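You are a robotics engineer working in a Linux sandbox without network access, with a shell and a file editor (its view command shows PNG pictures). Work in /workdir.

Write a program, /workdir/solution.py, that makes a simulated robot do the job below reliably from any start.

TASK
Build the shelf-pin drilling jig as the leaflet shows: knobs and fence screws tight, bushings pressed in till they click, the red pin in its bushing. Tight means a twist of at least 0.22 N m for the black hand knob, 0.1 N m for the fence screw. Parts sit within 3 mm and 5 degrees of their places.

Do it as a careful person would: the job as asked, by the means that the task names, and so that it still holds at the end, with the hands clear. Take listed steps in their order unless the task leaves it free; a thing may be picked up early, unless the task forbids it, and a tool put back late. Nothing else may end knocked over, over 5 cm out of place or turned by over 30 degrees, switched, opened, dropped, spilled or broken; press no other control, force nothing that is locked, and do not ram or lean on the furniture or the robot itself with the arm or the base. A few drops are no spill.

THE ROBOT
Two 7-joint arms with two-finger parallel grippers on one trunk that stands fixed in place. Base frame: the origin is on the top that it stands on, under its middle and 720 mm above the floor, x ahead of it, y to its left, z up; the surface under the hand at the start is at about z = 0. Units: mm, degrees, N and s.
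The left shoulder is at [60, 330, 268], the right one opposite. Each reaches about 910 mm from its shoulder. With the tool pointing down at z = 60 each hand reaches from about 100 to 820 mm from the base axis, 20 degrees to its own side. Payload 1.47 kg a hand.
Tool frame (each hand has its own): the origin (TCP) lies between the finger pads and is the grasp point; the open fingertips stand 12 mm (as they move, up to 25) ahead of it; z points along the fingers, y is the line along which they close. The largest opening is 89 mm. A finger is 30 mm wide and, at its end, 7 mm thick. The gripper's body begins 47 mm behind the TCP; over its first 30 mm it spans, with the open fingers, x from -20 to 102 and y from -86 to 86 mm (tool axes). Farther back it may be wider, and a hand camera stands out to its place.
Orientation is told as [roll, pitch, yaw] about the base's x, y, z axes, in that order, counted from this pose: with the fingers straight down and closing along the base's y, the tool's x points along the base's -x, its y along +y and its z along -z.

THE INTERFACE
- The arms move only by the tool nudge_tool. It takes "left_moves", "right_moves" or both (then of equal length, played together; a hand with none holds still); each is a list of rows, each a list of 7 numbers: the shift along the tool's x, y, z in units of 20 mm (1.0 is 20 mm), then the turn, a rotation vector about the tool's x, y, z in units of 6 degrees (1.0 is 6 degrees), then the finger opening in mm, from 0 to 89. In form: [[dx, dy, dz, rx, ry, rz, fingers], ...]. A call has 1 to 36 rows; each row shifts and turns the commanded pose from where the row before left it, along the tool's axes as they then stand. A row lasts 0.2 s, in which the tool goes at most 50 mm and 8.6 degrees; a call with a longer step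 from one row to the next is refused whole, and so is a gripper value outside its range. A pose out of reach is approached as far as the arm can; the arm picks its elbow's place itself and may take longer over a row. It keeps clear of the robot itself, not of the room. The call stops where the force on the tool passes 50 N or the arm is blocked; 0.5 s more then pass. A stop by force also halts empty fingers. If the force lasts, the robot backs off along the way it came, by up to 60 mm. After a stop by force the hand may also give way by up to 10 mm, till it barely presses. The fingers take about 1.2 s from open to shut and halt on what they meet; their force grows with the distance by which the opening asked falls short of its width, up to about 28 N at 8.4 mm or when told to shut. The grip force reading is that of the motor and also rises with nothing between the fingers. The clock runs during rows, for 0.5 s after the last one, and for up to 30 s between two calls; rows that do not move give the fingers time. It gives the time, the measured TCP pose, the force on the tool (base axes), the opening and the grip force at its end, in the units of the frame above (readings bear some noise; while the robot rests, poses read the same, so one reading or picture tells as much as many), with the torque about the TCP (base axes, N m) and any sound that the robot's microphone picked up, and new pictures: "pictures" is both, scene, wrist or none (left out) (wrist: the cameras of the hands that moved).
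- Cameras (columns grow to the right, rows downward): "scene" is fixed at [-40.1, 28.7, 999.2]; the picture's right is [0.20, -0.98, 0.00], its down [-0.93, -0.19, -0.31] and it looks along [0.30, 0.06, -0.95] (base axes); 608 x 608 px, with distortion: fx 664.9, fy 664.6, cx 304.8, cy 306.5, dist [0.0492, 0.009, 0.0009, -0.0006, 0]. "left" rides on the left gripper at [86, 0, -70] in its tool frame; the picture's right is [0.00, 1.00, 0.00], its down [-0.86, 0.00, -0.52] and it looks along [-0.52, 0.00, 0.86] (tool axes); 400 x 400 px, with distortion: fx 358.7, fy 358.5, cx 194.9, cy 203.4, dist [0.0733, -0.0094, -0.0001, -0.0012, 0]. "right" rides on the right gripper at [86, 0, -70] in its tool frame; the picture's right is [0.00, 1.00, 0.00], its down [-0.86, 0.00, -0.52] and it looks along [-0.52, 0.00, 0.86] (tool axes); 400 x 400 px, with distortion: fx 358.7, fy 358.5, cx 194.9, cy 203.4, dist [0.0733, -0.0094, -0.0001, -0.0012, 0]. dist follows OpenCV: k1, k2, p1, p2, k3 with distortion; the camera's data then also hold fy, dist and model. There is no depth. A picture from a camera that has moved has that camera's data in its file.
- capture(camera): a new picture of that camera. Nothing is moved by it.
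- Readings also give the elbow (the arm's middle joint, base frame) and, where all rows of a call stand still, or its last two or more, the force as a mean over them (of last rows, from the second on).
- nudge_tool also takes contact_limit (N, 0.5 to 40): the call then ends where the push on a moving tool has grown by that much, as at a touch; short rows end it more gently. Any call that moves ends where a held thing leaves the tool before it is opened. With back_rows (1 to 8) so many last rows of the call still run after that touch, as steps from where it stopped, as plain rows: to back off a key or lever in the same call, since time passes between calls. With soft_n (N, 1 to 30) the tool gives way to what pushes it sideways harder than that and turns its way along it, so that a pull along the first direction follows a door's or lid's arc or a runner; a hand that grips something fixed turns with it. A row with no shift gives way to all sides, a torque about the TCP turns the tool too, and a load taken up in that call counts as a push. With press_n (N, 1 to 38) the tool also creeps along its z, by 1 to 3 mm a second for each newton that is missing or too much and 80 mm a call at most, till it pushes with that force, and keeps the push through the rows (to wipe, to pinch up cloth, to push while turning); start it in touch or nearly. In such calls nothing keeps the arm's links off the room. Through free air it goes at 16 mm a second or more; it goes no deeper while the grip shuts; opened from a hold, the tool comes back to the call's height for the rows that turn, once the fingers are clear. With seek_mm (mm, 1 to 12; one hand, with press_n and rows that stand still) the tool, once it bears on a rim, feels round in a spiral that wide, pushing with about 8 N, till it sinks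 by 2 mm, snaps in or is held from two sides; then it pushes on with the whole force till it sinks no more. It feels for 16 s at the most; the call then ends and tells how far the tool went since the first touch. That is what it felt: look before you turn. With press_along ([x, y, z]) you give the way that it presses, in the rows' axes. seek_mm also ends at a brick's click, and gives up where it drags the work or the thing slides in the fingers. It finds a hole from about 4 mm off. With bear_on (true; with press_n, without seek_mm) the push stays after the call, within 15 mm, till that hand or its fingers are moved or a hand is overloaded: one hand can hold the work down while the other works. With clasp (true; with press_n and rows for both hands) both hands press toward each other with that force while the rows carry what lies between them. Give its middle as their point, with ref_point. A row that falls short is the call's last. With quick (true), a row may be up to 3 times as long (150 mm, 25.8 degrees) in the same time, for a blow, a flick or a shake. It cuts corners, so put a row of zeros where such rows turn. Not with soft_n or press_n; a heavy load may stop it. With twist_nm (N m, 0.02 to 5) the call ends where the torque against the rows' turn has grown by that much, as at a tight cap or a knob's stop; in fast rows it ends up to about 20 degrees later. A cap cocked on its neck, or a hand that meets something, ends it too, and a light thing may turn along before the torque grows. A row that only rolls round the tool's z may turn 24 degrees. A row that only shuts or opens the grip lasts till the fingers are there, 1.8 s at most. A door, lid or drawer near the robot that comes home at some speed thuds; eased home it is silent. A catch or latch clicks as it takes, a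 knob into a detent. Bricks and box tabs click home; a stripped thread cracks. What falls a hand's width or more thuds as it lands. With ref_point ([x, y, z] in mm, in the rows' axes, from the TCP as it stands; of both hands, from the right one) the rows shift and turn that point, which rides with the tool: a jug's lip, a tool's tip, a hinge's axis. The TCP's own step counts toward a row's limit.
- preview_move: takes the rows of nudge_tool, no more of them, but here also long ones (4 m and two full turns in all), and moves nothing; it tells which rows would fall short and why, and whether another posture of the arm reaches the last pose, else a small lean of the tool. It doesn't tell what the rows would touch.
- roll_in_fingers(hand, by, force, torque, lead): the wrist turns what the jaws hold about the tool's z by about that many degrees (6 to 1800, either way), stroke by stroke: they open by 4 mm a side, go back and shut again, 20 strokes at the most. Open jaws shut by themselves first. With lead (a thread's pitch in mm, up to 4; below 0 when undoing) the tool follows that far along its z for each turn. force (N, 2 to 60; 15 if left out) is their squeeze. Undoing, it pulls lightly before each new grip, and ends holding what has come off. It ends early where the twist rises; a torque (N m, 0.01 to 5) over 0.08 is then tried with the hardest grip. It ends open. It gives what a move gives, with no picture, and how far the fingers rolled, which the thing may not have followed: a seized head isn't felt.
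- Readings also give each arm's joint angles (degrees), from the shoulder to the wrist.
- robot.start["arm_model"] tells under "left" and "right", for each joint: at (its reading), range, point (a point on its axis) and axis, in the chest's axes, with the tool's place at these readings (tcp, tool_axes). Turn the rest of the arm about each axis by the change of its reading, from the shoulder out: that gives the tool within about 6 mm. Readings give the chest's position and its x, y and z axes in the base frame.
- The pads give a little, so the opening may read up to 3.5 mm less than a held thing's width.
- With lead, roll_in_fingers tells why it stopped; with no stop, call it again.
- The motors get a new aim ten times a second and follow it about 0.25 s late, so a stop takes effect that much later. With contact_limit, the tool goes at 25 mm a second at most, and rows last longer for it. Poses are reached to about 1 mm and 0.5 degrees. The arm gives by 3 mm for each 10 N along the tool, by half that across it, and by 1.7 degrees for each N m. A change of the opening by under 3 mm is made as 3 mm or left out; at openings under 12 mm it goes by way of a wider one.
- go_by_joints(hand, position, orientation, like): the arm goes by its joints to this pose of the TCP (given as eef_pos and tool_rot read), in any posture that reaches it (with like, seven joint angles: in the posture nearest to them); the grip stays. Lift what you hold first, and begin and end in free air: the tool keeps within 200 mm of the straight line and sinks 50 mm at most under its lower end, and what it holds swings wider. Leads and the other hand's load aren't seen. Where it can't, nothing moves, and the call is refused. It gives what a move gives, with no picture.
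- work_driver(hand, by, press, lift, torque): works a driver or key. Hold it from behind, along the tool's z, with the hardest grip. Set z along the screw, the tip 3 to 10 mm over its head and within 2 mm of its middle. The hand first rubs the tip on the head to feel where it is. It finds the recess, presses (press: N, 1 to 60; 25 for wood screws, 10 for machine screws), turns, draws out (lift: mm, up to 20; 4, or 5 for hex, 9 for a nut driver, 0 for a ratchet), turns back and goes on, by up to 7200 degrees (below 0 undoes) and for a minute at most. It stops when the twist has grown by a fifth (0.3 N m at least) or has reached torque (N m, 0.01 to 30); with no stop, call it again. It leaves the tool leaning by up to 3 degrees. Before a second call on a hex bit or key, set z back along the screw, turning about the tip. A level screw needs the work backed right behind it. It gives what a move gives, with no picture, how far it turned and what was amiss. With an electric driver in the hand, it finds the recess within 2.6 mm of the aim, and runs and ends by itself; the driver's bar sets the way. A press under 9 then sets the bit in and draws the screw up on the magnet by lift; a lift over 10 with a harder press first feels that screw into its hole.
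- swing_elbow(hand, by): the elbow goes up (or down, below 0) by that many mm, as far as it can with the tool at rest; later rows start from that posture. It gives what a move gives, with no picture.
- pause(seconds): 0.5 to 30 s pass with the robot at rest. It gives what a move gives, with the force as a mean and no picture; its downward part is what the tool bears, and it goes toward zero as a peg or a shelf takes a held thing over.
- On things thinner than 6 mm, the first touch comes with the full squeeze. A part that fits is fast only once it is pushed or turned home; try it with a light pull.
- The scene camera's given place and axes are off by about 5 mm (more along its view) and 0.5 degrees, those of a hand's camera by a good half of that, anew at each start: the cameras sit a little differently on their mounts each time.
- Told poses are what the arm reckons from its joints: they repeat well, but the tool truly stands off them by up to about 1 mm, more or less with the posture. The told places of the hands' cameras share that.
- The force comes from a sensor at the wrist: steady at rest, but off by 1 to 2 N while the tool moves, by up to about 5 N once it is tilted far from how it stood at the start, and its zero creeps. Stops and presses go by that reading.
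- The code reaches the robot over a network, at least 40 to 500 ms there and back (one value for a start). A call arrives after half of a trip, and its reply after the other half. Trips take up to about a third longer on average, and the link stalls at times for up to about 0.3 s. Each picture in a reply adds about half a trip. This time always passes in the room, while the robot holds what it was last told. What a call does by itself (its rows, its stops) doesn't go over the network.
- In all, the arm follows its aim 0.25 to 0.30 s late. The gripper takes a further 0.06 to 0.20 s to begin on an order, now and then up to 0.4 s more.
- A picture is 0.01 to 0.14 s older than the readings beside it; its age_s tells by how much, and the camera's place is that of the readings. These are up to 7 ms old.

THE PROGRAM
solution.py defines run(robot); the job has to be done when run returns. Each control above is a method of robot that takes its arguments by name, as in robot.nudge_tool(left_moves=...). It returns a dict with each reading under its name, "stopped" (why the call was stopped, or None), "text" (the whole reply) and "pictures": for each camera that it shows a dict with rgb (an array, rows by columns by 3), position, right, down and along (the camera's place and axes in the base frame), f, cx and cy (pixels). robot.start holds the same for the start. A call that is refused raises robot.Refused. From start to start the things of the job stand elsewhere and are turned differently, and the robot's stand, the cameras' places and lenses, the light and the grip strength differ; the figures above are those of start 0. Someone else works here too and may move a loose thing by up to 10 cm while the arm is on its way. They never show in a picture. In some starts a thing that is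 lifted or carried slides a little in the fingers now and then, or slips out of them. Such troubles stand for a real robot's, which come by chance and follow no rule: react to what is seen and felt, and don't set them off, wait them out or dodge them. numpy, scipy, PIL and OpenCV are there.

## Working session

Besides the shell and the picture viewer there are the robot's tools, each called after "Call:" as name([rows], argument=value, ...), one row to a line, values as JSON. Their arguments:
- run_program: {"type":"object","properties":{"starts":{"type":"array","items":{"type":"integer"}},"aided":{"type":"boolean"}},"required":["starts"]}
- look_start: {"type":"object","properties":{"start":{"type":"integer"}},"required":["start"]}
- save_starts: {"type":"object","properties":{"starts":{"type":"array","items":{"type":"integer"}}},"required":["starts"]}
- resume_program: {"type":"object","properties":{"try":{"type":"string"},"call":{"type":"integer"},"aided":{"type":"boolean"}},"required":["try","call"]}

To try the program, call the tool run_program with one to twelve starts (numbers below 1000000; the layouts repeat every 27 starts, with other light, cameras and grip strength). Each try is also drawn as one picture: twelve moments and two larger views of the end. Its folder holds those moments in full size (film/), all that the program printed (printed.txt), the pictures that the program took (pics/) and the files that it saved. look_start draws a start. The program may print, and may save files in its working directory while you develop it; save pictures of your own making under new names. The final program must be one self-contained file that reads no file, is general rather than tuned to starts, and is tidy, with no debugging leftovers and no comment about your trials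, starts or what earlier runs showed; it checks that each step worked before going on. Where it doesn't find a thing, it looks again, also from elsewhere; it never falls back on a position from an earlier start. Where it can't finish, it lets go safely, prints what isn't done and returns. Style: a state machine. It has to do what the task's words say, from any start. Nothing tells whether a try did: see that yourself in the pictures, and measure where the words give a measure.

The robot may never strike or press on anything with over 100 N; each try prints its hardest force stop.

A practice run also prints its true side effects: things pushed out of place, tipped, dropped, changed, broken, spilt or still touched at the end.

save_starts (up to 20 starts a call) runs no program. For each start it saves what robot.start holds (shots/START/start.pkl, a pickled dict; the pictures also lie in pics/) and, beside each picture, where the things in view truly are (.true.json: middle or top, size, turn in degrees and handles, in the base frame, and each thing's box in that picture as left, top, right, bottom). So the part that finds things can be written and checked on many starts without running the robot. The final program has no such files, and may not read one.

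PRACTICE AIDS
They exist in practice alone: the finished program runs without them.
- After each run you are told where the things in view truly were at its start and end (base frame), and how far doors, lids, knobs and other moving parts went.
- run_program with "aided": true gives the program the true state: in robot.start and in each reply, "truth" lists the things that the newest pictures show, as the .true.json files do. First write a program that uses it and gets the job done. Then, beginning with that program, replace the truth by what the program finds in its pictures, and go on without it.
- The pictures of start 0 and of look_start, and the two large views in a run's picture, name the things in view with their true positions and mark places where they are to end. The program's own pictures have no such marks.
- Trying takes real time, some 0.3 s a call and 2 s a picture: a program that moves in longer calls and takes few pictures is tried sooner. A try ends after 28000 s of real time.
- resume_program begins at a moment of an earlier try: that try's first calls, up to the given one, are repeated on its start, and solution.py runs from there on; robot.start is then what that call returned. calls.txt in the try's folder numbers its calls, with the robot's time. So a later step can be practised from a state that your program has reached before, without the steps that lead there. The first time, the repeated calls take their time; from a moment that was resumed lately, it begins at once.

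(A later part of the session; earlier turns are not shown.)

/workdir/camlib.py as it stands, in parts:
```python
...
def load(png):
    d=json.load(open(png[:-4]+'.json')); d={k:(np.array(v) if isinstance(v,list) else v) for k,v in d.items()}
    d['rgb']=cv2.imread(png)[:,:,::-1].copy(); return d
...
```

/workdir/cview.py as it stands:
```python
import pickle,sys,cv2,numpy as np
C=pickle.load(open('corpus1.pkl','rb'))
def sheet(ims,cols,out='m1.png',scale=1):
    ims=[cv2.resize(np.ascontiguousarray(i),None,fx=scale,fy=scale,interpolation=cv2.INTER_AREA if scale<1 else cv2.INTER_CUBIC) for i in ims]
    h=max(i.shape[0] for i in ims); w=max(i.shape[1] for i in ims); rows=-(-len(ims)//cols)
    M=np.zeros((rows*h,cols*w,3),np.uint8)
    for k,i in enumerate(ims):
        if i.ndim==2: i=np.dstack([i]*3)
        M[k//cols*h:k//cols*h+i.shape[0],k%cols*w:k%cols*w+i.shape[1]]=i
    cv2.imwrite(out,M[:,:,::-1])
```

View /workdir/m1.png

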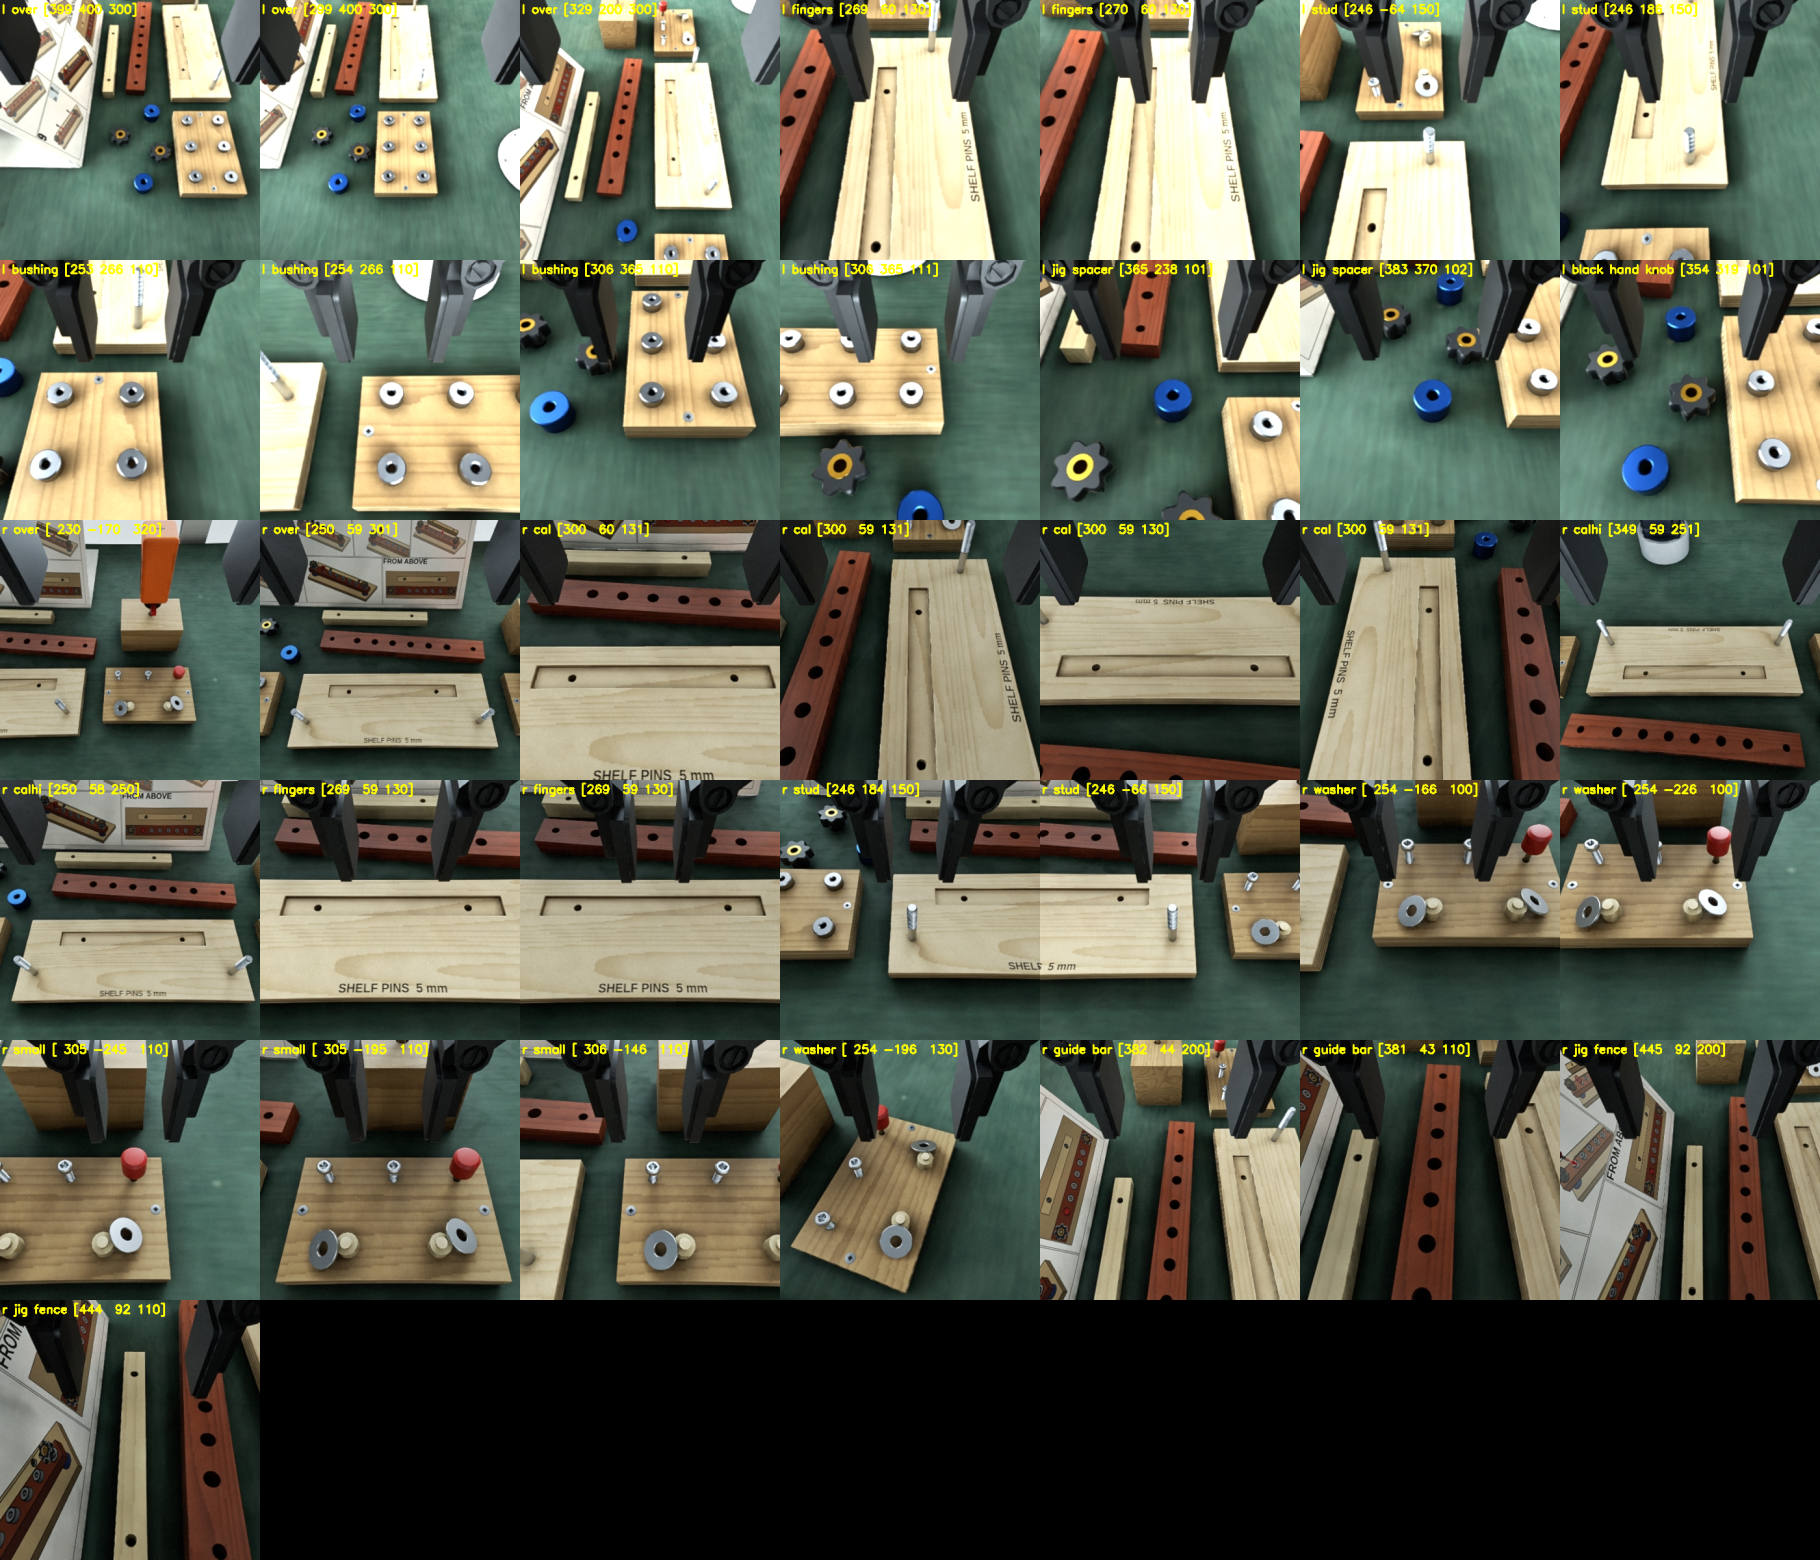

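```bash
cd /workdir && python -c "
import json,glob,pickle
for s in range(27):
    T=[]
    for f in glob.glob(f'shots/{s}/pics/*.true.json'):
        for t in json.load(open(f))['things']:
            if not any(t['name']==u['name'] and t['centre']==u['centre'] for u in T): T.append(t)
    b=[t for t in T if t['name']=='jig base']
    bc=b[0]['centre'] if b else [270,60]
    print(s,bc[:2],b and b[0]['yaw'],'W',[(t['centre'][0]-bc[0]+16,t['centre'][1]-bc[1]+255,t['centre'][2],t['tilt']) for t in T if 'washer' in t['name']],'D',[(t['centre'],t.get('yaw'),t.get('tilt')) for t in T if 'driver' in t['name']])
"
python -c "
from cview import *
ims=[]
for s,V in sorted(C.items()):
    W=[v for v in V if v['tag']=='washer']
    for v in W: ims.append(np.ascontiguousarray(v['pic']['rgb'][::-1,::-1][130:400]))
sheet(ims,3,scale=1.2)
"
```

```text
0 [270.0, 60.0] -90.0 W [(0.0, 30.0, 29.0, 0), (0.0, -30.0, 29.0, 0)] D []
1 [270.0, 60.0] -90.0 W [(-7.0, 10.0, 19.0, 0), (0.0, -30.0, 29.0, 0)] D []
2 [270.0, 60.0] -90.0 W [(0.0, -30.0, 29.0, 0)] D []
3 [270.0, 60.0] -90.0 W [(15.0, 29.0, 25.0, 31), (15.0, -25.0, 24.0, 29)] D []
4 [220.0, 10.0] -90.0 W [(0.0, 30.0, 29.0, 0), (0.0, -29.0, 29.0, 0)] D []
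5 [270.0, 60.0] -90.0 W [(14.0, 12.0, 19.0, 0), (0.0, -30.0, 29.0, 0)] D []
6 [270.0, 60.0] -90.0 W [(0.0, 30.0, 29.0, 0), (-3.0, -49.0, 19.0, 0)] D []
7 [270.0, 60.0] -90.0 W [(0.0, 30.0, 29.0, 0), (-4.0, -10.0, 19.0, 0)] D []
8 [270.0, 60.0] -90.0 W [(-4.0, 14.0, 24.0, 27), (0.0, -30.0, 29.0, 0)] D []
9 [270.0, 60.0] -90.0 W [(-2.0, 45.0, 24.0, 30), (6.0, -45.0, 24.0, 29)] D []
10 [270.0, 60.0] -90.0 W [(0.0, 30.0, 29.0, 0), (-2.0, -13.0, 24.0, 27)] D []
11 [270.0, 60.0] -90.0 W [(0.0, 30.0, 29.0, 0), (0.0, -30.0, 29.0, 0)] D []
12 [270.0, 60.0] -90.0 W [(0.0, 15.0, 25.0, 29), (0.0, -30.0, 29.0, 0)] D []
13 [270.0, 60.0] -90.0 W [(-6.0, 11.0, 19.0, 0), (7.0, -45.0, 24.0, 28)] D []
14 [270.0, 60.0] -90.0 W [(13.0, 10.0, 19.0, 0), (0.0, -30.0, 29.0, 0)] D []
15 [270.0, 60.0] -90.0 W [(5.0, 11.0, 19.0, 0), (0.0, -30.0, 29.0, 0)] D []
16 [270.0, 60.0] -90.0 W [(0.0, 30.0, 29.0, 0), (0.0, -30.0, 29.0, 0)] D []
17 [270.0, 60.0] -90.0 W [(-2.0, 13.0, 24.0, 27), (15.0, -27.0, 24.0, 29)] D []
18 [270.0, 60.0] -90.0 W [(0.0, 30.0, 29.0, 0), (0.0, -30.0, 29.0, 0)] D []
19 [270.0, 60.0] -90.0 W [(18.0, 25.0, 19.0, 0), (0.0, -30.0, 29.0, 0)] D []
20 [270.0, 60.0] -90.0 W [(0.0, 30.0, 29.0, 0), (18.0, -11.0, 19.0, 0)] D []
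21 [270.0, 60.0] -90.0 W [(0.0, 13.0, 24.0, 27), (0.0, -30.0, 29.0, 0)] D []
22 [270.0, 60.0] -90.0 W [(0.0, -30.0, 29.0, 0)] D []
23 [270.0, 60.0] -90.0 W [(-6.0, 9.0, 19.0, 0), (0.0, -30.0, 29.0, 0)] D []
24 [270.0, 60.0] -90.0 W [(6.0, 52.0, 19.0, 0), (15.0, -27.0, 24.0, 29)] D []
25 [270.0, 60.0] -90.0 W [(11.0, 14.0, 19.0, 0), (0.0, -30.0, 29.0, 0)] D []
26 [270.0, 60.0] -90.0 W [(17.0, 10.0, 19.0, 0), (0.0, -30.0, 29.0, 0)] D []
```

View /workdir/m1.png

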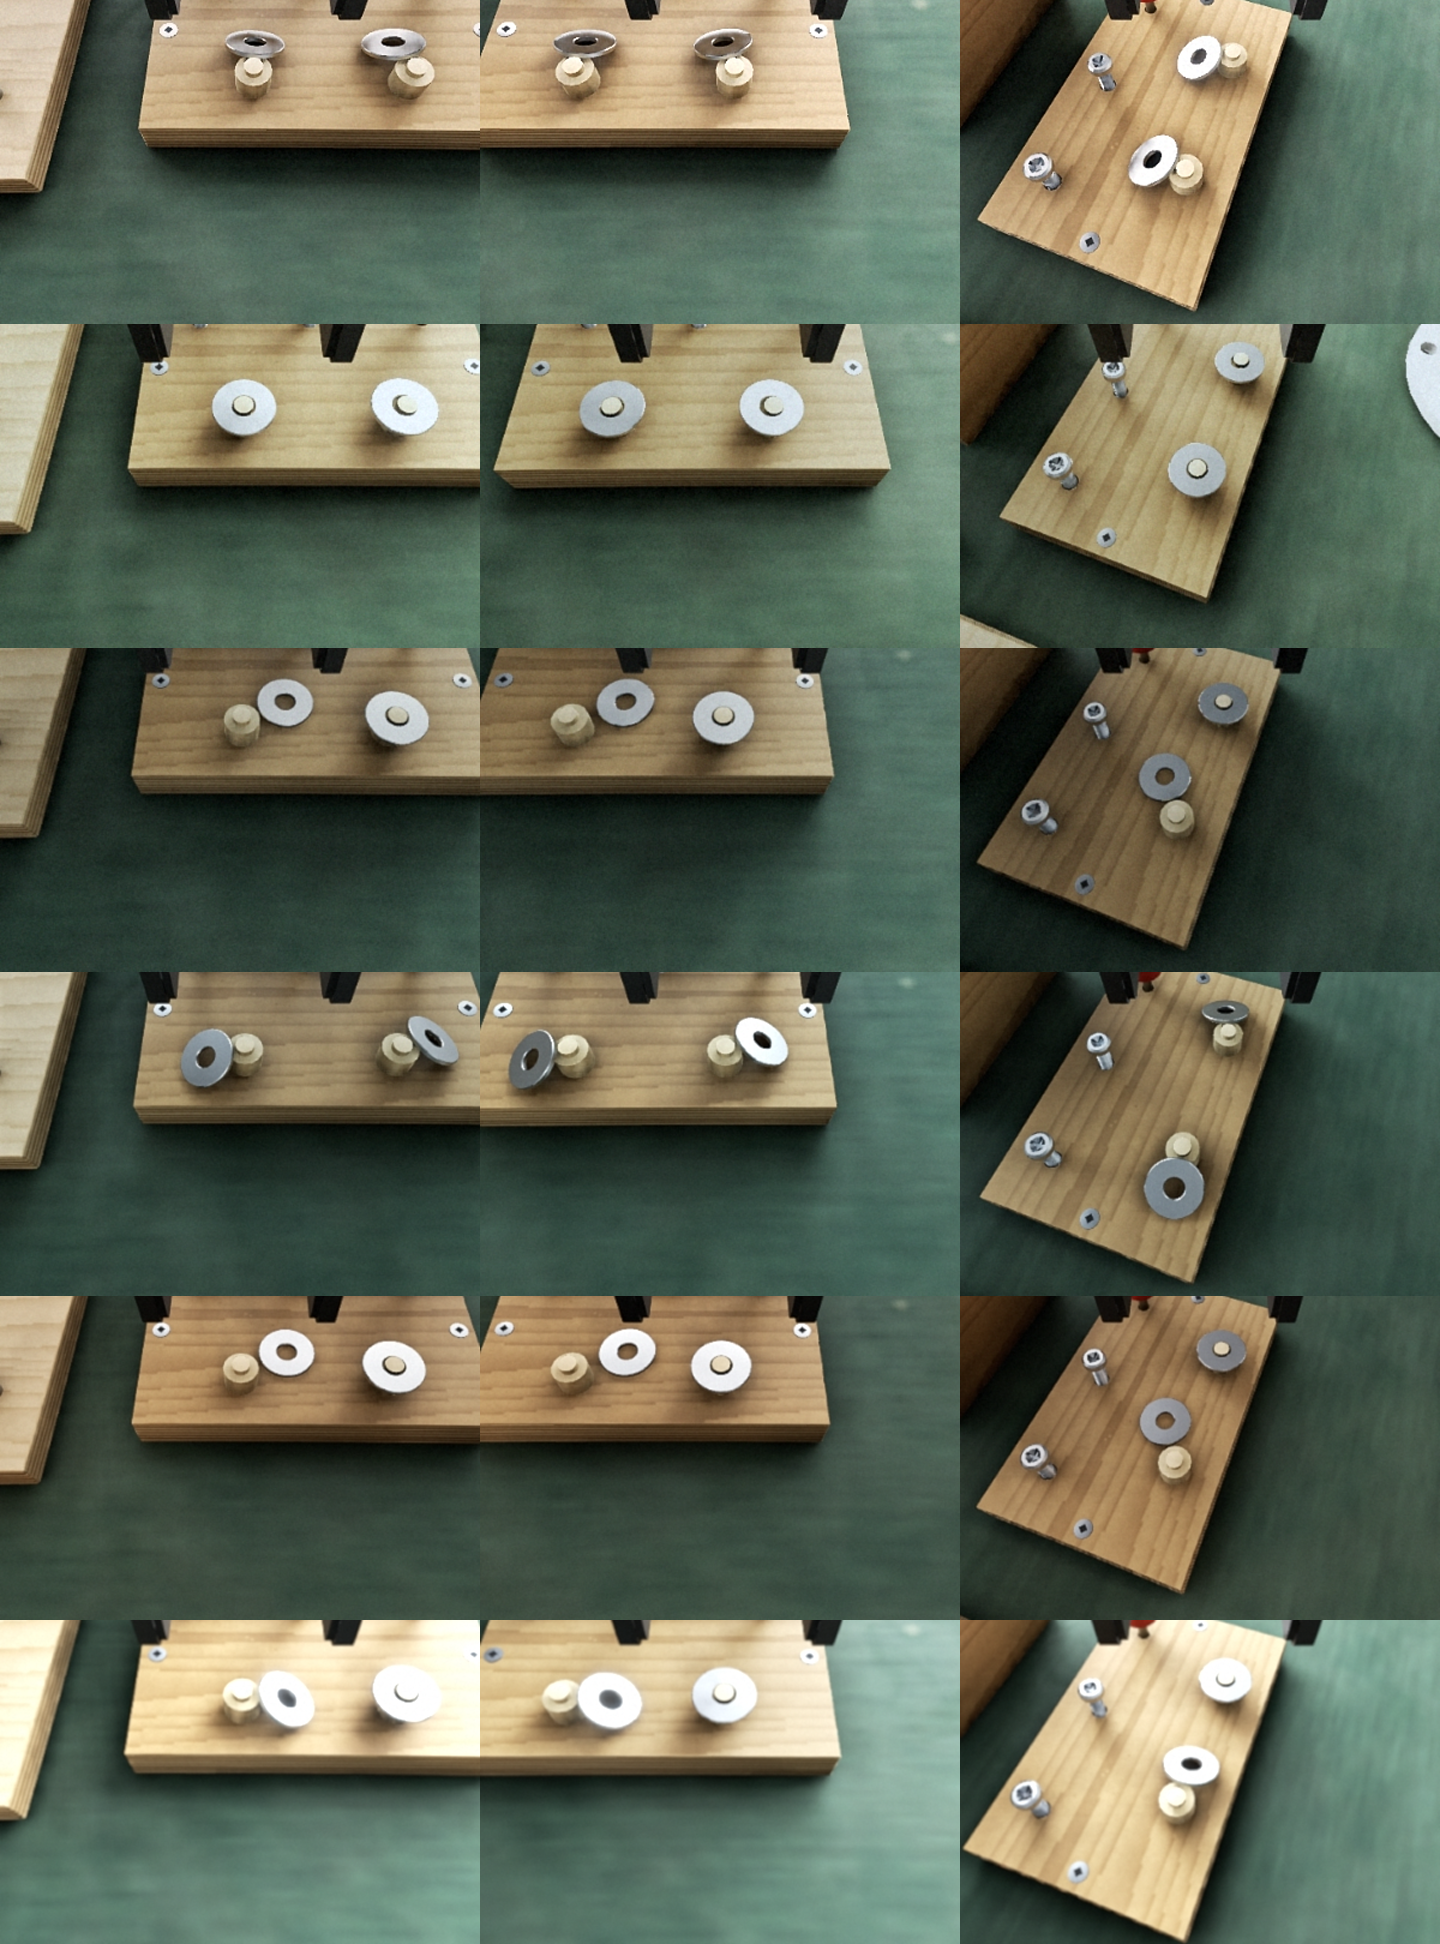

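```bash
cd /workdir && ls runs/016_start0 runs/020_start0; cat exp1.py; for r in 010 011 012 013 014 015; do echo == $r; grep -c . runs/${r}_start0/printed.txt; grep -i "roll_in" runs/${r}_start0/printed.txt | cut -c1-330 | head -4; done
```

```text
runs/016_start0:
calls.txt
film
film.png
pics
printed.txt
solution.py

runs/020_start0:
calls.txt
film
film.png
pics
printed.txt
solution.py
def pick(A,x,y,ztip,yaw,g,up=140,snap=True):
    A.go([x,y,max(ztip+TIP+55,A.p[2] if 0 else 0)],yaw,g=g,hold=1)
    if snap: A.snap()
    A.go([x,y,TIP+ztip],yaw,step=15); A.grip(0); z=A.pos[2]
    A.go([x,y,z+20],yaw,step=5); A.go([x,y,up],yaw)
    if snap: A.snap()
    return z
def insert(A,x,y,z_touch,z_end,yaw,g,release=True,seek=4):
    A.go([x,y,z_touch+35],yaw); A.snap()
    A.go([x,y,z_touch+3],yaw,step=10,hold=1)
    r=A.go([x,y,max(z_end-1,z_touch-6)],yaw,step=1,contact_limit=3,tag='enter')
    if r['stopped'] and A.pos[2]>z_touch-3:
        A.snap()
        r=A.still(3,'seek',press_n=8,seek_mm=seek)
    if A.pos[2]>z_end+1:
        r=A.go([*A.p[:2],z_end-2],yaw,step=3,contact_limit=4,tag='down')
    A.snap()
    if release:
        A.grip(g); A.go([*A.p[:2],150],yaw); A.snap()
def roll(A,deg,g=None,step=24,**kw):
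    n=int(np.ceil(abs(deg)/step)); y=A.yaw()
    return A.play([(A.p,tool(y-deg*k/n),A.g if g is None else g) for k in range(1,n+1)],f'roll {deg:.0f}',**kw)
== 010
14
== 011
49
== 012
40
== 013
44
== 014
59
== 015
62
```

```bash
cd /workdir && cat runs/020_start0/printed.txt | cut -c1-260 | tail -22; tail -5 runs/020_start0/calls.txt | cut -c1-200
```

```text
left_tool_rot: [-0.2, -0.1, -90.0]
left_contact_force: [0.5, -0.3, 0.1]
left_wrist_torque: [0.05, 0.08, -0.01]
left_gripper_width: 0.0
left_finger_force: 22.8
left_joint angles: [-7.2, -52.6, 4.5, 145.5, 3.6, 87.2, 85.3]
left_elbow: [-139.1, 301.0, 488.0]
right_eef_pos: [288.9, -11.2, 228.8]
right_tool_rot: [0.8, 0.5, -88.7]
right_contact_force: [0.6, 0.1, -5.6]
right_wrist_torque: [0.06, 0.0, 0.08]
right_gripper_width: 42.1
right_finger_force: 27.2
right_joint angles: [43.5, -15.6, 10.2, 132.9, 2.8, 61.6, -39.3]
right_elbow: [33.1, -343.0, 563.9]
chest position: [-0.1, -0.0, 268.1]
chest axes: [[1.0, 0.0, -0.0001], [0.0, 1.0, 0.0], [0.0001, 0.0, 1.0]]
heard: click
turned: 0.0
stopped: the twist has grown
[('jig base', [272.0, 61.0, 37.0], 0, [0.0, 74.0]), ('fence screw', [301.0, 129.0, 27.0], 0, [10.0, 44.0])]
 620.4 r go: [289.1, -11.6, 254.0] [-0.1, 0.0, -90.2] F [0.9, -0.6, -2.9] T [0.09, 0.1, -0.04] w 42.1 27.4 j7 -38.2  
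456 619.1 s work_driver
457 619.1 s capture
458 619.5 s capture
459 620.4 s nudge_tool
460 620.5 s capture
```

```bash
cd /workdir && for r in 012 013 014 015 019 020; do echo == $r; cat runs/${r}_start0/solution.py; done
```

```text
== 012
exec(open('/workdir/lib1.py').read()); exec(open('/workdir/exp1.py').read())
def run(robot):
    L,R=arms(robot); L.g=44
    L.go([250.5,187,94],L.yaw(),hold=2); L.sync()
    roll(L,-360/7*5); L.grip(0)
    p=L.p.copy()
    L.still(6,press_n=25)
    for k in range(24):
        L.p[:2]=p[:2]
        r=roll(L,6,step=3,press_n=25)
        if k%3==0: truth(robot.capture(camera='scene'),'base')
        if abs(r['left_wrist_torque'][2])>0.8: break
    truth(robot.capture(camera='scene'),'base','knob')
    L.grip(44)
== 013
exec(open('/workdir/lib1.py').read()); exec(open('/workdir/exp1.py').read())
def run(robot):
    L,R=arms(robot); L.g=44
    L.go([250.8,186.5,94],L.yaw(),hold=2); L.sync()
    roll(L,-360/7*2); L.grip(0)
    p=L.p.copy()
    L.still(4,press_n=15)
    for k in range(36):
        L.p[:2]=p[:2]
        r=roll(L,6,step=3,press_n=15)
        if abs(r['left_wrist_torque'][2])>0.1: truth(robot.capture(camera='scene'),'base')
        if abs(r['left_wrist_torque'][2])>0.7: break
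    truth(robot.capture(camera='scene'),'base','knob')
    L.grip(44)
== 014
exec(open('/workdir/lib1.py').read()); exec(open('/workdir/exp1.py').read())
def run(robot):
    L,R=arms(robot); L.g=44
    L.go([252,186.7,98],L.yaw(),hold=2); L.sync()
    roll(L,-360/7*5); L.grip(0)
    p=L.p.copy()
    L.still(4,press_n=15)
    for k in range(26):
        L.p[:2]=p[:2]
        r=roll(L,9,step=4.5,press_n=15)
        if abs(r['left_wrist_torque'][2])>0.1: truth(robot.capture(camera='scene'),'base')
        if abs(r['left_wrist_torque'][2])>0.7: break
    truth(robot.capture(camera='scene'),'base','knob')
    L.grip(44)
== 015
exec(open('/workdir/lib1.py').read()); exec(open('/workdir/exp1.py').read())
def run(robot):
    L,R=arms(robot); L.g=44
    L.go([252,186.7,100],L.yaw(),hold=2); L.sync()
    L.go([252,186.7,94],L.yaw(),hold=2)
    R.go([245,-60,280],-271.7,g=55); R.sync()
    R.go([245.6,-18,130],-271.7); R.go([245.6,-18,42+TIP],-271.7,step=15); R.grip(0); R.snap()
    roll(L,-360/7*5); L.grip(0)
    for k in range(50):
        r=roll(L,9 if abs(L.read('wrist_torque')[2])<0.08 else 3,step=4.5)
        if abs(r['left_wrist_torque'][2])>1.0 or L.read('joint angles')[6]<-150: break
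    truth(robot.capture(camera='scene'),'base','knob')
    L.grip(44); R.snap()
== 019
exec(open('/workdir/lib1.py').read()); exec(open('/workdir/exp1.py').read())
def run(robot):
    L,R=arms(robot); L.g=0; R.g=27
    c=np.array([270.2,60.8]); a=np.radians(-91.9); u=-np.array([np.cos(a),np.sin(a)]); n=np.array([u[1],-u[0]])
    for y,d in ((-145,70),(-195,-70)):
        R.go([280,-100,170],-90); R.go([280,-130,170],0)
        pick(R,306,y,31,0,28)
        R.go([260,-100,160],-90); h=c+25*n+d*u
        R.go([*h,160],-90); R.go([*h,100],-90,hold=1); R.snap()
        R.go([*h,60],-90,step=1,contact_limit=3,tag='enter'); R.snap()
        R.grip(20); R.go([*h,130],-90); R.snap()
        truth(robot.capture(camera='scene'),'screw')
    R.go([300,-100,300],-90); R.go([340,-202,330],0,g=70); R.snap()
    R.go([404,-202,300],0); R.snap()
    R.go([404,-202,195],0,step=10,contact_limit=5); R.snap()
    R.grip(0); R.snap()
    R.go([404,-202,290],0,step=5,contact_limit=15); R.snap()
    r=robot.capture(camera='scene'); print([t for t in r['truth'] if 'driver' in t['name']])
== 020
exec(open('/workdir/lib1.py').read()); exec(open('/workdir/exp1.py').read())
def drv(robot):
    r=robot.capture(camera='scene'); print([(t['name'][-12:],t['centre'],t.get('tilt'),t.get('foot_top_z')) for t in r['truth'] if 'driver' in t['name'] or 'screw' in t['name'] or 'base' in t['name']])
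def run(robot):
    L,R=arms(robot); L.g=0; R.g=70
    R.go([404,-202,300],-90); R.snap()
    R.go([404,-202,200],-90,step=10,contact_limit=5)
    R.grip(0); R.snap()
    R.go([404,-202,225],-90,step=5,contact_limit=15); R.snap()
    R.go([404,-202,290],-90,step=5,contact_limit=15); R.snap()
    drv(robot)
    R.go([294,20,290],-90); R.snap()
    R.go([294,20,180],-90,step=2,contact_limit=3,tag='touch'); R.snap()
    drv(robot)
    z=R.pos[2]
    R.go([294,20,z+25],-90); R.go([292.4,-10,z+25],-90); R.go([292.4,-10,z+15],-90,hold=1); R.snap()
    r=R.other('work_driver',by=3600,press=12,lift=4,torque=0.3); print(r['text']); R.snap()
    drv(robot)
    R.go([*R.p[:2],z+25],-90); R.snap()
```

```bash
cd /workdir && cut -c1-200 runs/014_start0/printed.txt | tail -45
```

```text
   TRUTH jig base [270.0, 61.0, 37.0] -92.0 0
 319.5 l roll 9: [252.5, 185.5, 89.8] [0.3, -0.2, -105.4] F [-4.5, 0.7, 11.6] T [0.04, 0.13, 0.22] w 34.3 28.1 j7 87.2  
   TRUTH jig base [270.0, 61.0, 37.0] -92.0 0
 320.6 l roll 9: [252.2, 186.0, 87.9] [-0.1, 0.0, -114.6] F [-4.2, -0.8, 10.9] T [-0.01, 0.07, 0.22] w 34.0 27.6 j7 79.5  
   TRUTH jig base [270.0, 61.0, 37.0] -92.0 0
 321.7 l roll 9: [253.1, 186.1, 87.1] [0.0, 0.2, -122.8] F [-2.0, 2.6, 11.5] T [0.04, 0.02, 0.51] w 34.0 28.3 j7 72.4  
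   TRUTH jig base [270.0, 60.0, 37.0] -92.0 0
 322.9 l roll 9: [253.1, 185.4, 85.5] [0.0, -0.2, -132.2] F [-1.6, 2.9, 12.1] T [0.07, 0.14, 0.35] w 34.3 27.8 j7 63.8  
   TRUTH jig base [270.0, 60.0, 37.0] -92.0 0
 324.0 l roll 9: [253.5, 185.8, 84.1] [0.2, 0.2, -141.4] F [-2.0, 0.9, 12.4] T [0.08, 0.09, 0.14] w 34.0 28.0 j7 56.1  
   TRUTH jig base [270.0, 60.0, 37.0] -92.0 0
 325.2 l roll 9: [252.7, 185.2, 83.3] [-0.2, -0.2, -150.0] F [-3.8, -0.1, 14.2] T [0.2, 0.15, 0.44] w 34.0 28.1 j7 48.7  
   TRUTH jig base [270.0, 60.0, 37.0] -93.0 0
 326.3 l roll 9: [253.5, 185.4, 81.9] [0.0, 0.1, -159.0] F [0.9, 0.8, 10.1] T [0.06, 0.02, 0.39] w 34.3 27.7 j7 40.9  
   TRUTH jig base [265.0, 59.0, 37.0] -95.0 0
 327.4 l roll 9: [253.4, 185.7, 80.7] [0.0, 0.0, -168.2] F [-0.1, 1.6, 12.8] T [0.09, 0.19, 0.24] w 34.3 27.5 j7 32.8  
   TRUTH jig base [265.0, 59.0, 37.0] -95.0 0
 328.5 l roll 9: [253.8, 185.3, 80.7] [0.1, 0.0, -177.7] F [-0.3, 0.0, 13.1] T [0.26, 0.24, 0.11] w 34.0 28.3 j7 24.4  
   TRUTH jig base [255.0, 58.0, 37.0] -100.0 0
 329.6 l roll 9: [254.5, 184.6, 80.7] [0.1, 0.1, 174.1] F [-0.3, 0.6, 15.2] T [-0.05, 0.2, 0.34] w 33.5 28.1 j7 17.3  
   TRUTH jig base [248.0, 57.0, 37.0] -103.0 0
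 330.7 l roll 9: [254.5, 184.3, 80.7] [0.1, 0.1, 164.6] F [0.0, -3.5, 10.4] T [0.34, 0.14, 0.2] w 33.5 28.2 j7 9.0  
   TRUTH jig base [230.0, 59.0, 37.0] -111.0 0
 331.9 l roll 9: [254.3, 183.9, 80.6] [0.1, -0.1, 155.5] F [-2.5, -2.5, 14.9] T [-0.15, 0.05, 0.28] w 33.5 27.4 j7 1.2  
   TRUTH jig base [212.0, 63.0, 37.0] -119.0 0
 333.0 l roll 9: [254.6, 184.3, 80.6] [0.1, 0.0, 146.9] F [-0.8, -3.4, 13.3] T [-0.03, 0.4, 0.35] w 33.5 27.8 j7 -6.4  
   TRUTH jig base [198.0, 70.0, 37.0] -127.0 0
 334.1 l roll 9: [254.5, 184.0, 80.5] [0.2, 0.1, 137.8] F [-2.1, -5.1, 14.2] T [-0.02, 0.23, 0.42] w 34.0 27.4 j7 -14.5  
   TRUTH jig base [184.0, 78.0, 37.0] -133.0 0
 335.2 l roll 9: [255.3, 182.7, 80.7] [-0.1, 0.0, 129.3] F [1.0, -6.0, 11.6] T [-0.36, 0.26, 0.6] w 34.3 27.6 j7 -21.4  
   TRUTH jig base [184.0, 78.0, 37.0] -133.0 0
 336.3 l roll 9: [255.5, 182.2, 80.6] [-0.1, 0.0, 119.9] F [-2.3, -7.0, 17.0] T [-0.15, 0.36, 0.29] w 34.3 28.0 j7 -29.6  
   TRUTH jig base [184.0, 78.0, 37.0] -133.0 0
 337.4 l roll 9: [254.7, 182.8, 80.5] [0.0, 0.0, 111.1] F [-4.8, -3.6, 19.1] T [-0.27, 0.3, 0.56] w 33.5 27.2 j7 -37.4  
   TRUTH jig base [184.0, 79.0, 37.0] -134.0 0
 338.5 l roll 9: [255.1, 183.3, 80.5] [0.0, 0.1, 102.1] F [0.5, -5.0, 12.6] T [-0.07, 0.11, 0.47] w 34.0 27.6 j7 -45.5  
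   TRUTH jig base [184.0, 80.0, 37.0] -134.0 0
 339.8 l roll 9: [255.2, 183.0, 80.5] [0.0, 0.0, 92.9] F [-0.2, -3.7, 15.8] T [-0.11, 0.23, 0.44] w 34.3 28.0 j7 -53.4  
   TRUTH jig base [184.0, 81.0, 37.0] -134.0 0
 341.0 l roll 9: [255.1, 182.6, 80.5] [0.0, 0.0, 83.6] F [-0.5, -4.3, 15.9] T [-0.01, 0.28, 0.31] w 34.0 27.9 j7 -61.4  
   TRUTH jig base [184.0, 81.0, 37.0] -134.0 0
   TRUTH jig base [184.0, 81.0, 37.0] -134.0 0
   TRUTH black hand knob [256.0, 186.0, 69.0] 29.0 0
   TRUTH black hand knob [440.0, 309.0, 11.0] -65.0 0
 342.8 l grip: [254.8, 183.0, 80.5] [0.0, 0.0, 83.6] F [0.2, -0.4, -0.1] T [0.06, 0.04, 0.0] w 43.5 0.0 j7 -61.4  
```

```bash
cd /workdir && for r in 010 011 016 017 018; do echo == $r; tail -n +2 runs/${r}_start0/solution.py; done; grep -v TRUTH runs/015_start0/printed.txt | cut -c1-150 | awk 'NR<12 || NR%3==0'
```

```text
== 010
def roll(A,deg,g=None,step=24,**kw):
    n=int(np.ceil(abs(deg)/step)); y=A.yaw()
    return A.play([(A.p,tool(y-deg*k/n),A.g if g is None else g) for k in range(1,n+1)],f'roll {deg}',**kw)
def run(robot):
    L,R=arms(robot); L.g=0
    z=34.9; x,y=249.7,186.2
    L.go([x,y,z+74+10],-60)
    L.go([x,y,z+74+3],-60,step=10,hold=1)
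    r=L.go([x,y,z+58],-60,step=1,contact_limit=3,tag='enter'); L.snap()
    r=L.still(4,press_n=5)
    roll(L,120,press_n=5,twist_nm=0.2)
    roll(L,120,press_n=5,twist_nm=0.2)
    L.snap()
    r=L.go(L.p+[0,0,3],step=0.5,contact_limit=2,tag='pull'); 
    print(r['text'][-300:])
    truth(robot.capture(camera='scene'),'base','knob')
== 011
def run(robot):
    L,R=arms(robot); L.g=0
    z0=L.pos[2]
    for k in range(12):
        L.grip(44); roll(L,-360/7*5); L.grip(0)
        r=roll(L,360/7*5,press_n=6,twist_nm=0.15)
        truth(robot.capture(camera='scene'),'base','knob')
        if r['stopped']: break
    L.snap()
== 016
def find(r,name):
    return [t for t in r.get('truth',[]) if name in t['name']]
def run(robot):
    L,R=arms(robot); L.g=44
    R.grip(55); R.go([245,-18,160],R.yaw()); R.go([245,-200,300],-180)
    L.go([252,186.7,170],L.yaw()); L.go([254,265,150],-90,g=36)
    r=robot.capture(camera='scene'); truth(r,'base','bar')
    b=find(r,'bar')[0]; c=np.array(b['centre'][:2]); a=np.radians(b['yaw']); u=-np.array([np.cos(a),np.sin(a)])
    for (x,y),d in (((254,265),80),((306,265),48)):
        pick(L,x,y,26,-90,36)
        h=c+u*d
        L.go([*h,140],-90); L.go([*h,110],-90,hold=1); L.snap()
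        L.go([*h,TIP+26+56-8+3],-90,step=10,hold=1)
        r=L.go([*h,TIP+56],-90,step=1,contact_limit=3,tag='enter')
        L.snap()
        for k in range(14):
            r=L.go([*L.p[:2],L.p[2]-1.5],-90,hold=1,tag='push')
            if abs(L.force[2])>35: break
        print(r['text'])
        L.snap(); L.grip(36); L.go([*h,140],-90); L.snap()
        truth(robot.capture(camera='scene'),'bushing','bar')
== 017
def find(r,name):
    return [t for t in r.get('truth',[]) if name in t['name']]
def run(robot):
    L,R=arms(robot); L.g=36
    h=np.array([250.8,142])
    L.go([*h,100],-90,g=0,hold=4)
    r=L.go([*h,88],-90,step=1,contact_limit=3,tag='touch')
    for k in range(14):
        r=L.go([*h,L.p[2]-1],-90,hold=1,tag='push')
        if abs(L.force[2])>40: break
    L.go([*h,140],-90); L.snap()
    truth(robot.capture(camera='scene'),'bushing','bar')
    c=np.array([248,62.]); a=np.radians(-92); u=-np.array([np.cos(a),np.sin(a)])
    # second bushing: drop then press
    pick(L,306,265,27,-90,36)
    h=c+u*48
    L.go([*h,140],-90); L.go([*h,110],-90,hold=1); L.snap()
    r=L.go([*h,TIP+56],-90,step=1,contact_limit=3,tag='enter')
    L.grip(30); L.go([*h,105],-90); L.snap(); L.grip(0)
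    truth(robot.capture(camera='scene'),'bushing','bar')
    r=L.go([*h,85],-90,step=1,contact_limit=3,tag='touch')
    r=L.go([*h,70],-90,step=1,contact_limit=35,tag='press'); print(r['text'])
    L.go([*h,140],-90); L.snap()
    truth(robot.capture(camera='scene'),'bushing','bar')
== 018
def run(robot):
    L,R=arms(robot); L.g=0; R.g=55
    L.go([280,330,300],-90)
    c=np.array([270.2,61.]); a=np.radians(-91.8); u=-np.array([np.cos(a),np.sin(a)]); n=np.array([u[1],-u[0]])
    R.go([280,-200,260],0)
    pick(R,306,-245,36,0,36)
    R.go([260,-100,160],-90); h=np.array([251,141.8])
    R.go([*h,160],-90); R.go([*h,130],-90,hold=1); R.snap()
    R.go([*h,70],-90,step=1,contact_limit=3,tag='enter'); R.snap()
    R.grip(30); R.go([*h,170],-90); R.snap()
    truth(robot.capture(camera='scene'),'pin')
    R.go([446,43,170],-82)
    pick(R,446,43,8,-82,40,up=150)
    h=c+25*n
    R.go([*h,150],-91.8); R.go([*h,110],-91.8,hold=1); R.snap()
    R.go([*h,60],-91.8,step=3,contact_limit=3,tag='enter'); R.snap()
    R.go([*h,40],-91.8,step=1,contact_limit=3,tag='enter'); R.snap()
    R.grip(27); R.go([*R.p[:2],130],-91.8,step=10,contact_limit=4); R.snap()
    truth(robot.capture(camera='scene'),'fence','base')
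 306.4 l go: [251.5, 186.5, 94.2] [0.3, -0.4, 60.1] F [0.0, 0.1, -0.1] T [-0.01, 0.01, -0.01] w 44.3 0.0 j7 -81.2  
 307.6 l go: [251.4, 186.6, 94.1] [0.0, 0.0, 60.1] F [0.2, 0.0, -0.1] T [0.0, 0.05, 0.0] w 44.3 0.0 j7 -81.6  
 315.2 r go: [245.3, -59.4, 280.7] [-0.1, 0.2, 88.4] F [-0.3, -0.4, -0.3] T [0.07, -0.03, -0.03] w 55.1 0.1 j7 104.2  
 316.6 r go: [244.6, -18.5, 129.5] [0.1, 0.0, 88.5] F [0.1, -0.1, -0.4] T [0.02, 0.02, -0.01] w 55.1 0.1 j7 104.1  
 318.2 r go: [245.3, -17.6, 66.5] [0.0, -0.2, 88.5] F [-0.1, -0.5, 0.0] T [0.08, -0.01, -0.02] w 55.1 0.1 j7 102.5  
 320.1 r grip: [245.0, -17.6, 66.6] [-0.1, -0.3, 88.4] F [0.2, -0.2, 0.0] T [0.08, -0.02, -0.05] w 35.9 27.7 j7 102.7  
 323.1 l roll -257: [251.7, 186.8, 94.1] [-0.2, 0.1, -42.7] F [0.3, 0.1, -0.7] T [0.0, 0.07, -0.01] w 44.3 0.1 j7 141.3  
 324.4 l grip: [252.3, 187.2, 94.2] [-0.3, 0.1, -42.8] F [0.1, 0.2, 0.1] T [0.04, 0.01, 0.01] w 33.5 28.0 j7 141.2  
 325.4 l roll 9: [252.4, 187.2, 94.1] [-0.3, 0.1, -51.7] F [0.7, -0.8, -0.2] T [0.1, -0.02, 0.0] w 33.5 27.5 j7 133.5  
 326.4 l roll 9: [252.4, 187.2, 94.1] [-0.3, 0.1, -61.0] F [-0.1, -0.2, -0.1] T [-0.08, -0.07, 0.1] w 33.5 27.6 j7 125.5  
 327.2 l roll 3: [252.5, 187.2, 94.1] [-0.3, 0.1, -63.6] F [0.7, -1.2, 0.1] T [0.1, 0.02, 0.07] w 33.5 28.0 j7 123.2  
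 328.2 l roll 9: [252.6, 187.2, 94.1] [-0.3, -0.1, -72.8] F [1.4, -1.4, -0.2] T [0.1, 0.13, 0.15] w 34.0 27.5 j7 115.1  
 330.8 l roll 3: [252.5, 187.2, 94.0] [-0.3, -0.1, -87.5] F [1.7, -1.3, -0.1] T [0.15, 0.05, 0.25] w 34.0 28.2 j7 102.5  
 333.2 l roll 3: [252.5, 187.1, 94.0] [-0.2, -0.1, -96.3] F [1.7, -0.2, -0.2] T [0.01, -0.19, 0.33] w 34.0 27.7 j7 95.0  
 335.6 l roll 3: [252.5, 187.0, 94.0] [-0.1, -0.1, -105.3] F [3.3, -1.2, 0.0] T [0.08, 0.09, 0.4] w 34.0 27.6 j7 87.3  
 337.9 l roll 3: [252.8, 186.8, 94.0] [0.0, -0.1, -114.1] F [2.4, -0.7, -0.1] T [0.16, 0.21, 0.39] w 34.0 28.4 j7 79.7  
 340.3 l roll 3: [252.8, 186.7, 94.0] [0.0, -0.2, -123.3] F [0.4, 0.2, 0.5] T [0.08, -0.03, 0.41] w 34.0 27.3 j7 71.6  
 342.8 l roll 3: [252.7, 187.2, 94.0] [0.2, -0.2, -131.9] F [0.5, 0.4, 0.6] T [0.02, -0.02, 0.42] w 34.3 27.9 j7 64.1  
 345.5 l roll 3: [251.9, 186.7, 94.1] [0.2, -0.2, -141.4] F [0.4, -0.4, 0.1] T [0.04, 0.02, 0.33] w 34.3 27.3 j7 56.0  
 348.0 l roll 3: [252.5, 187.3, 94.1] [0.1, -0.1, -150.6] F [1.3, 1.4, 0.0] T [0.02, -0.11, 0.27] w 34.0 27.9 j7 48.1  
 350.4 l roll 3: [252.9, 187.6, 94.1] [0.1, 0.0, -159.0] F [3.6, 1.6, -0.2] T [0.07, -0.01, 0.55] w 34.0 27.7 j7 40.8  
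 352.8 l roll 3: [252.5, 187.2, 94.1] [0.1, -0.2, -168.1] F [0.2, -0.3, 0.5] T [0.0, 0.02, 0.43] w 34.3 28.3 j7 32.8  
 355.2 l roll 3: [252.2, 186.8, 94.1] [0.1, -0.1, -177.5] F [0.7, -0.6, -0.2] T [0.08, 0.0, 0.27] w 34.3 27.5 j7 24.9  
 357.6 l roll 3: [252.2, 186.7, 94.0] [0.1, -0.1, 173.8] F [-0.7, -0.8, -0.2] T [-0.03, -0.06, 0.3] w 34.0 28.1 j7 17.5  
 360.0 l roll 3: [252.4, 187.2, 93.9] [0.0, -0.1, 164.7] F [0.2, 0.3, 0.2] T [-0.01, 0.04, 0.4] w 34.3 28.1 j7 9.6  
 362.4 l roll 3: [252.4, 187.7, 93.9] [0.0, -0.1, 155.8] F [-0.1, 3.0, 0.9] T [0.06, 0.04, 0.3] w 34.3 28.0 j7 1.9  
 364.8 l roll 3: [252.2, 187.3, 93.9] [0.2, -0.2, 146.7] F [1.3, 1.8, -0.1] T [0.11, -0.1, 0.35] w 34.0 27.9 j7 -6.1  
```

```bash
cd /workdir && grep -v " go:" runs/016_start0/printed.txt | cut -c1-170 | head -70
```

```text
 368.0 r grip: [244.6, -17.6, 66.3] [0.1, -0.3, 88.2] F [0.0, -0.3, -0.1] T [0.06, 0.0, -0.03] w 54.8 0.1 j7 102.8  
   TRUTH jig base [270.0, 61.0, 37.0] -92.0 0
   TRUTH guide bar [248.0, 62.0, 47.0] -92.0 0
 382.0 l grip: [254.3, 265.0, 52.2] [-0.1, -0.3, -90.1] F [0.1, 0.2, 0.0] T [-0.03, 0.03, 0.0] w 18.1 27.7 j7 92.2  
 392.9 l enter: [251.1, 141.7, 85.5] [-0.1, -0.3, -90.1] F [0.0, -0.2, 0.4] T [0.04, 0.01, 0.0] w 18.1 28.2 j7 110.0 stopped in row 21 (left hand): the force on the tool 
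 394.0 l push: [251.2, 141.4, 85.5] [-0.2, 0.2, -90.1] F [-0.2, 0.9, 3.0] T [0.0, 0.05, -0.01] w 18.1 28.2 j7 110.5  
 395.1 l push: [251.3, 141.3, 85.4] [-0.2, 0.3, -90.1] F [-2.4, 3.1, 9.2] T [0.05, 0.1, 0.0] w 18.1 28.2 j7 110.6  
 396.1 l push: [251.3, 141.3, 85.4] [-0.2, 0.3, -90.1] F [-3.4, 4.1, 12.2] T [0.06, 0.15, 0.0] w 18.1 27.7 j7 110.6  
 397.0 l push: [251.3, 141.4, 85.0] [-0.3, 0.3, -90.1] F [-4.8, 5.1, 16.8] T [0.12, 0.19, 0.0] w 18.1 27.9 j7 110.6  
 398.0 l push: [251.4, 140.8, 83.4] [-0.3, 0.3, -90.1] F [-5.4, 4.4, 16.6] T [0.13, 0.18, 0.0] w 18.1 28.3 j7 110.6  
 399.0 l push: [251.5, 140.9, 82.4] [-0.2, 0.2, -90.1] F [-5.7, 3.0, 17.0] T [0.1, 0.22, 0.01] w 18.1 28.3 j7 110.6  
 400.0 l push: [251.2, 140.5, 81.3] [-0.2, 0.2, -90.1] F [-5.9, 2.9, 17.0] T [0.11, 0.2, 0.01] w 18.1 27.9 j7 110.6  
 401.0 l push: [251.2, 140.5, 81.1] [-0.2, 0.1, -90.1] F [-8.0, 5.5, 22.7] T [0.11, 0.15, 0.01] w 18.1 27.8 j7 110.6  
 402.0 l push: [251.2, 140.5, 81.0] [-0.1, 0.1, -90.1] F [-9.2, 6.9, 26.3] T [0.1, 0.15, 0.02] w 18.1 28.0 j7 110.6  
 403.0 l push: [251.2, 140.4, 81.0] [-0.1, 0.1, -90.1] F [-10.3, 7.9, 29.4] T [0.12, 0.15, 0.02] w 18.1 27.7 j7 110.6  
 404.0 l push: [251.3, 140.4, 81.0] [-0.1, 0.1, -90.1] F [-12.2, 10.0, 35.3] T [0.14, 0.18, 0.01] w 18.1 28.3 j7 110.6  
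time_s: 404.0
left_eef_pos: [251.3, 140.4, 81.0]
left_tool_rot: [-0.1, 0.1, -90.1]
left_contact_force: [-12.2, 10.0, 35.3]
left_wrist_torque: [0.14, 0.18, 0.01]
left_gripper_width: 18.1
left_finger_force: 28.3
left_joint angles: [5.8, -31.5, 45.4, 166.0, 33.4, 42.6, 110.6]
left_elbow: [-65.1, 304.8, 536.9]
right_eef_pos: [246.1, -200.1, 301.0]
right_tool_rot: [-0.1, -0.1, 179.9]
right_contact_force: [-0.2, -0.3, -0.1]
right_wrist_torque: [0.05, -0.02, -0.03]
right_gripper_width: 54.8
right_finger_force: 0.1
right_joint angles: [1.5, -56.0, 20.2, 144.2, 16.8, 90.2, 13.3]
right_elbow: [-156.0, -317.9, 472.8]
left joints allow a turn about the tool's z of: [350.0, -80.0]
chest position: [-0.2, -0.0, 268.1]
chest axes: [[1.0, 0.0, 0.0003], [0.0, 1.0, 0.0002], [-0.0003, -0.0002, 1.0]]
 406.2 l grip: [251.2, 140.5, 81.3] [-0.2, 0.2, -90.1] F [0.0, -0.5, 0.2] T [0.08, 0.03, -0.01] w 35.9 0.0 j7 110.7  
   TRUTH guide bar [248.0, 62.0, 47.0] -92.0 0
   TRUTH drill bushing [254.0, 365.0, 21.0] -90.0 0
   TRUTH drill bushing [254.0, 315.0, 21.0] -90.0 0
   TRUTH drill bushing [251.0, 142.0, 54.0] -90.0 0
Traceback (most recent call last):
  File "solution.py", line 22, in run
    truth(robot.capture(camera='scene'),'bushing','bar')
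    ~~~~~^^^^^^^^^^^^^^^^^^^^^^^^^^^^^^^^^^^^^^^^^^^^^^^
  File "<string>", line 66, in truth
KeyError: 'yaw'
```

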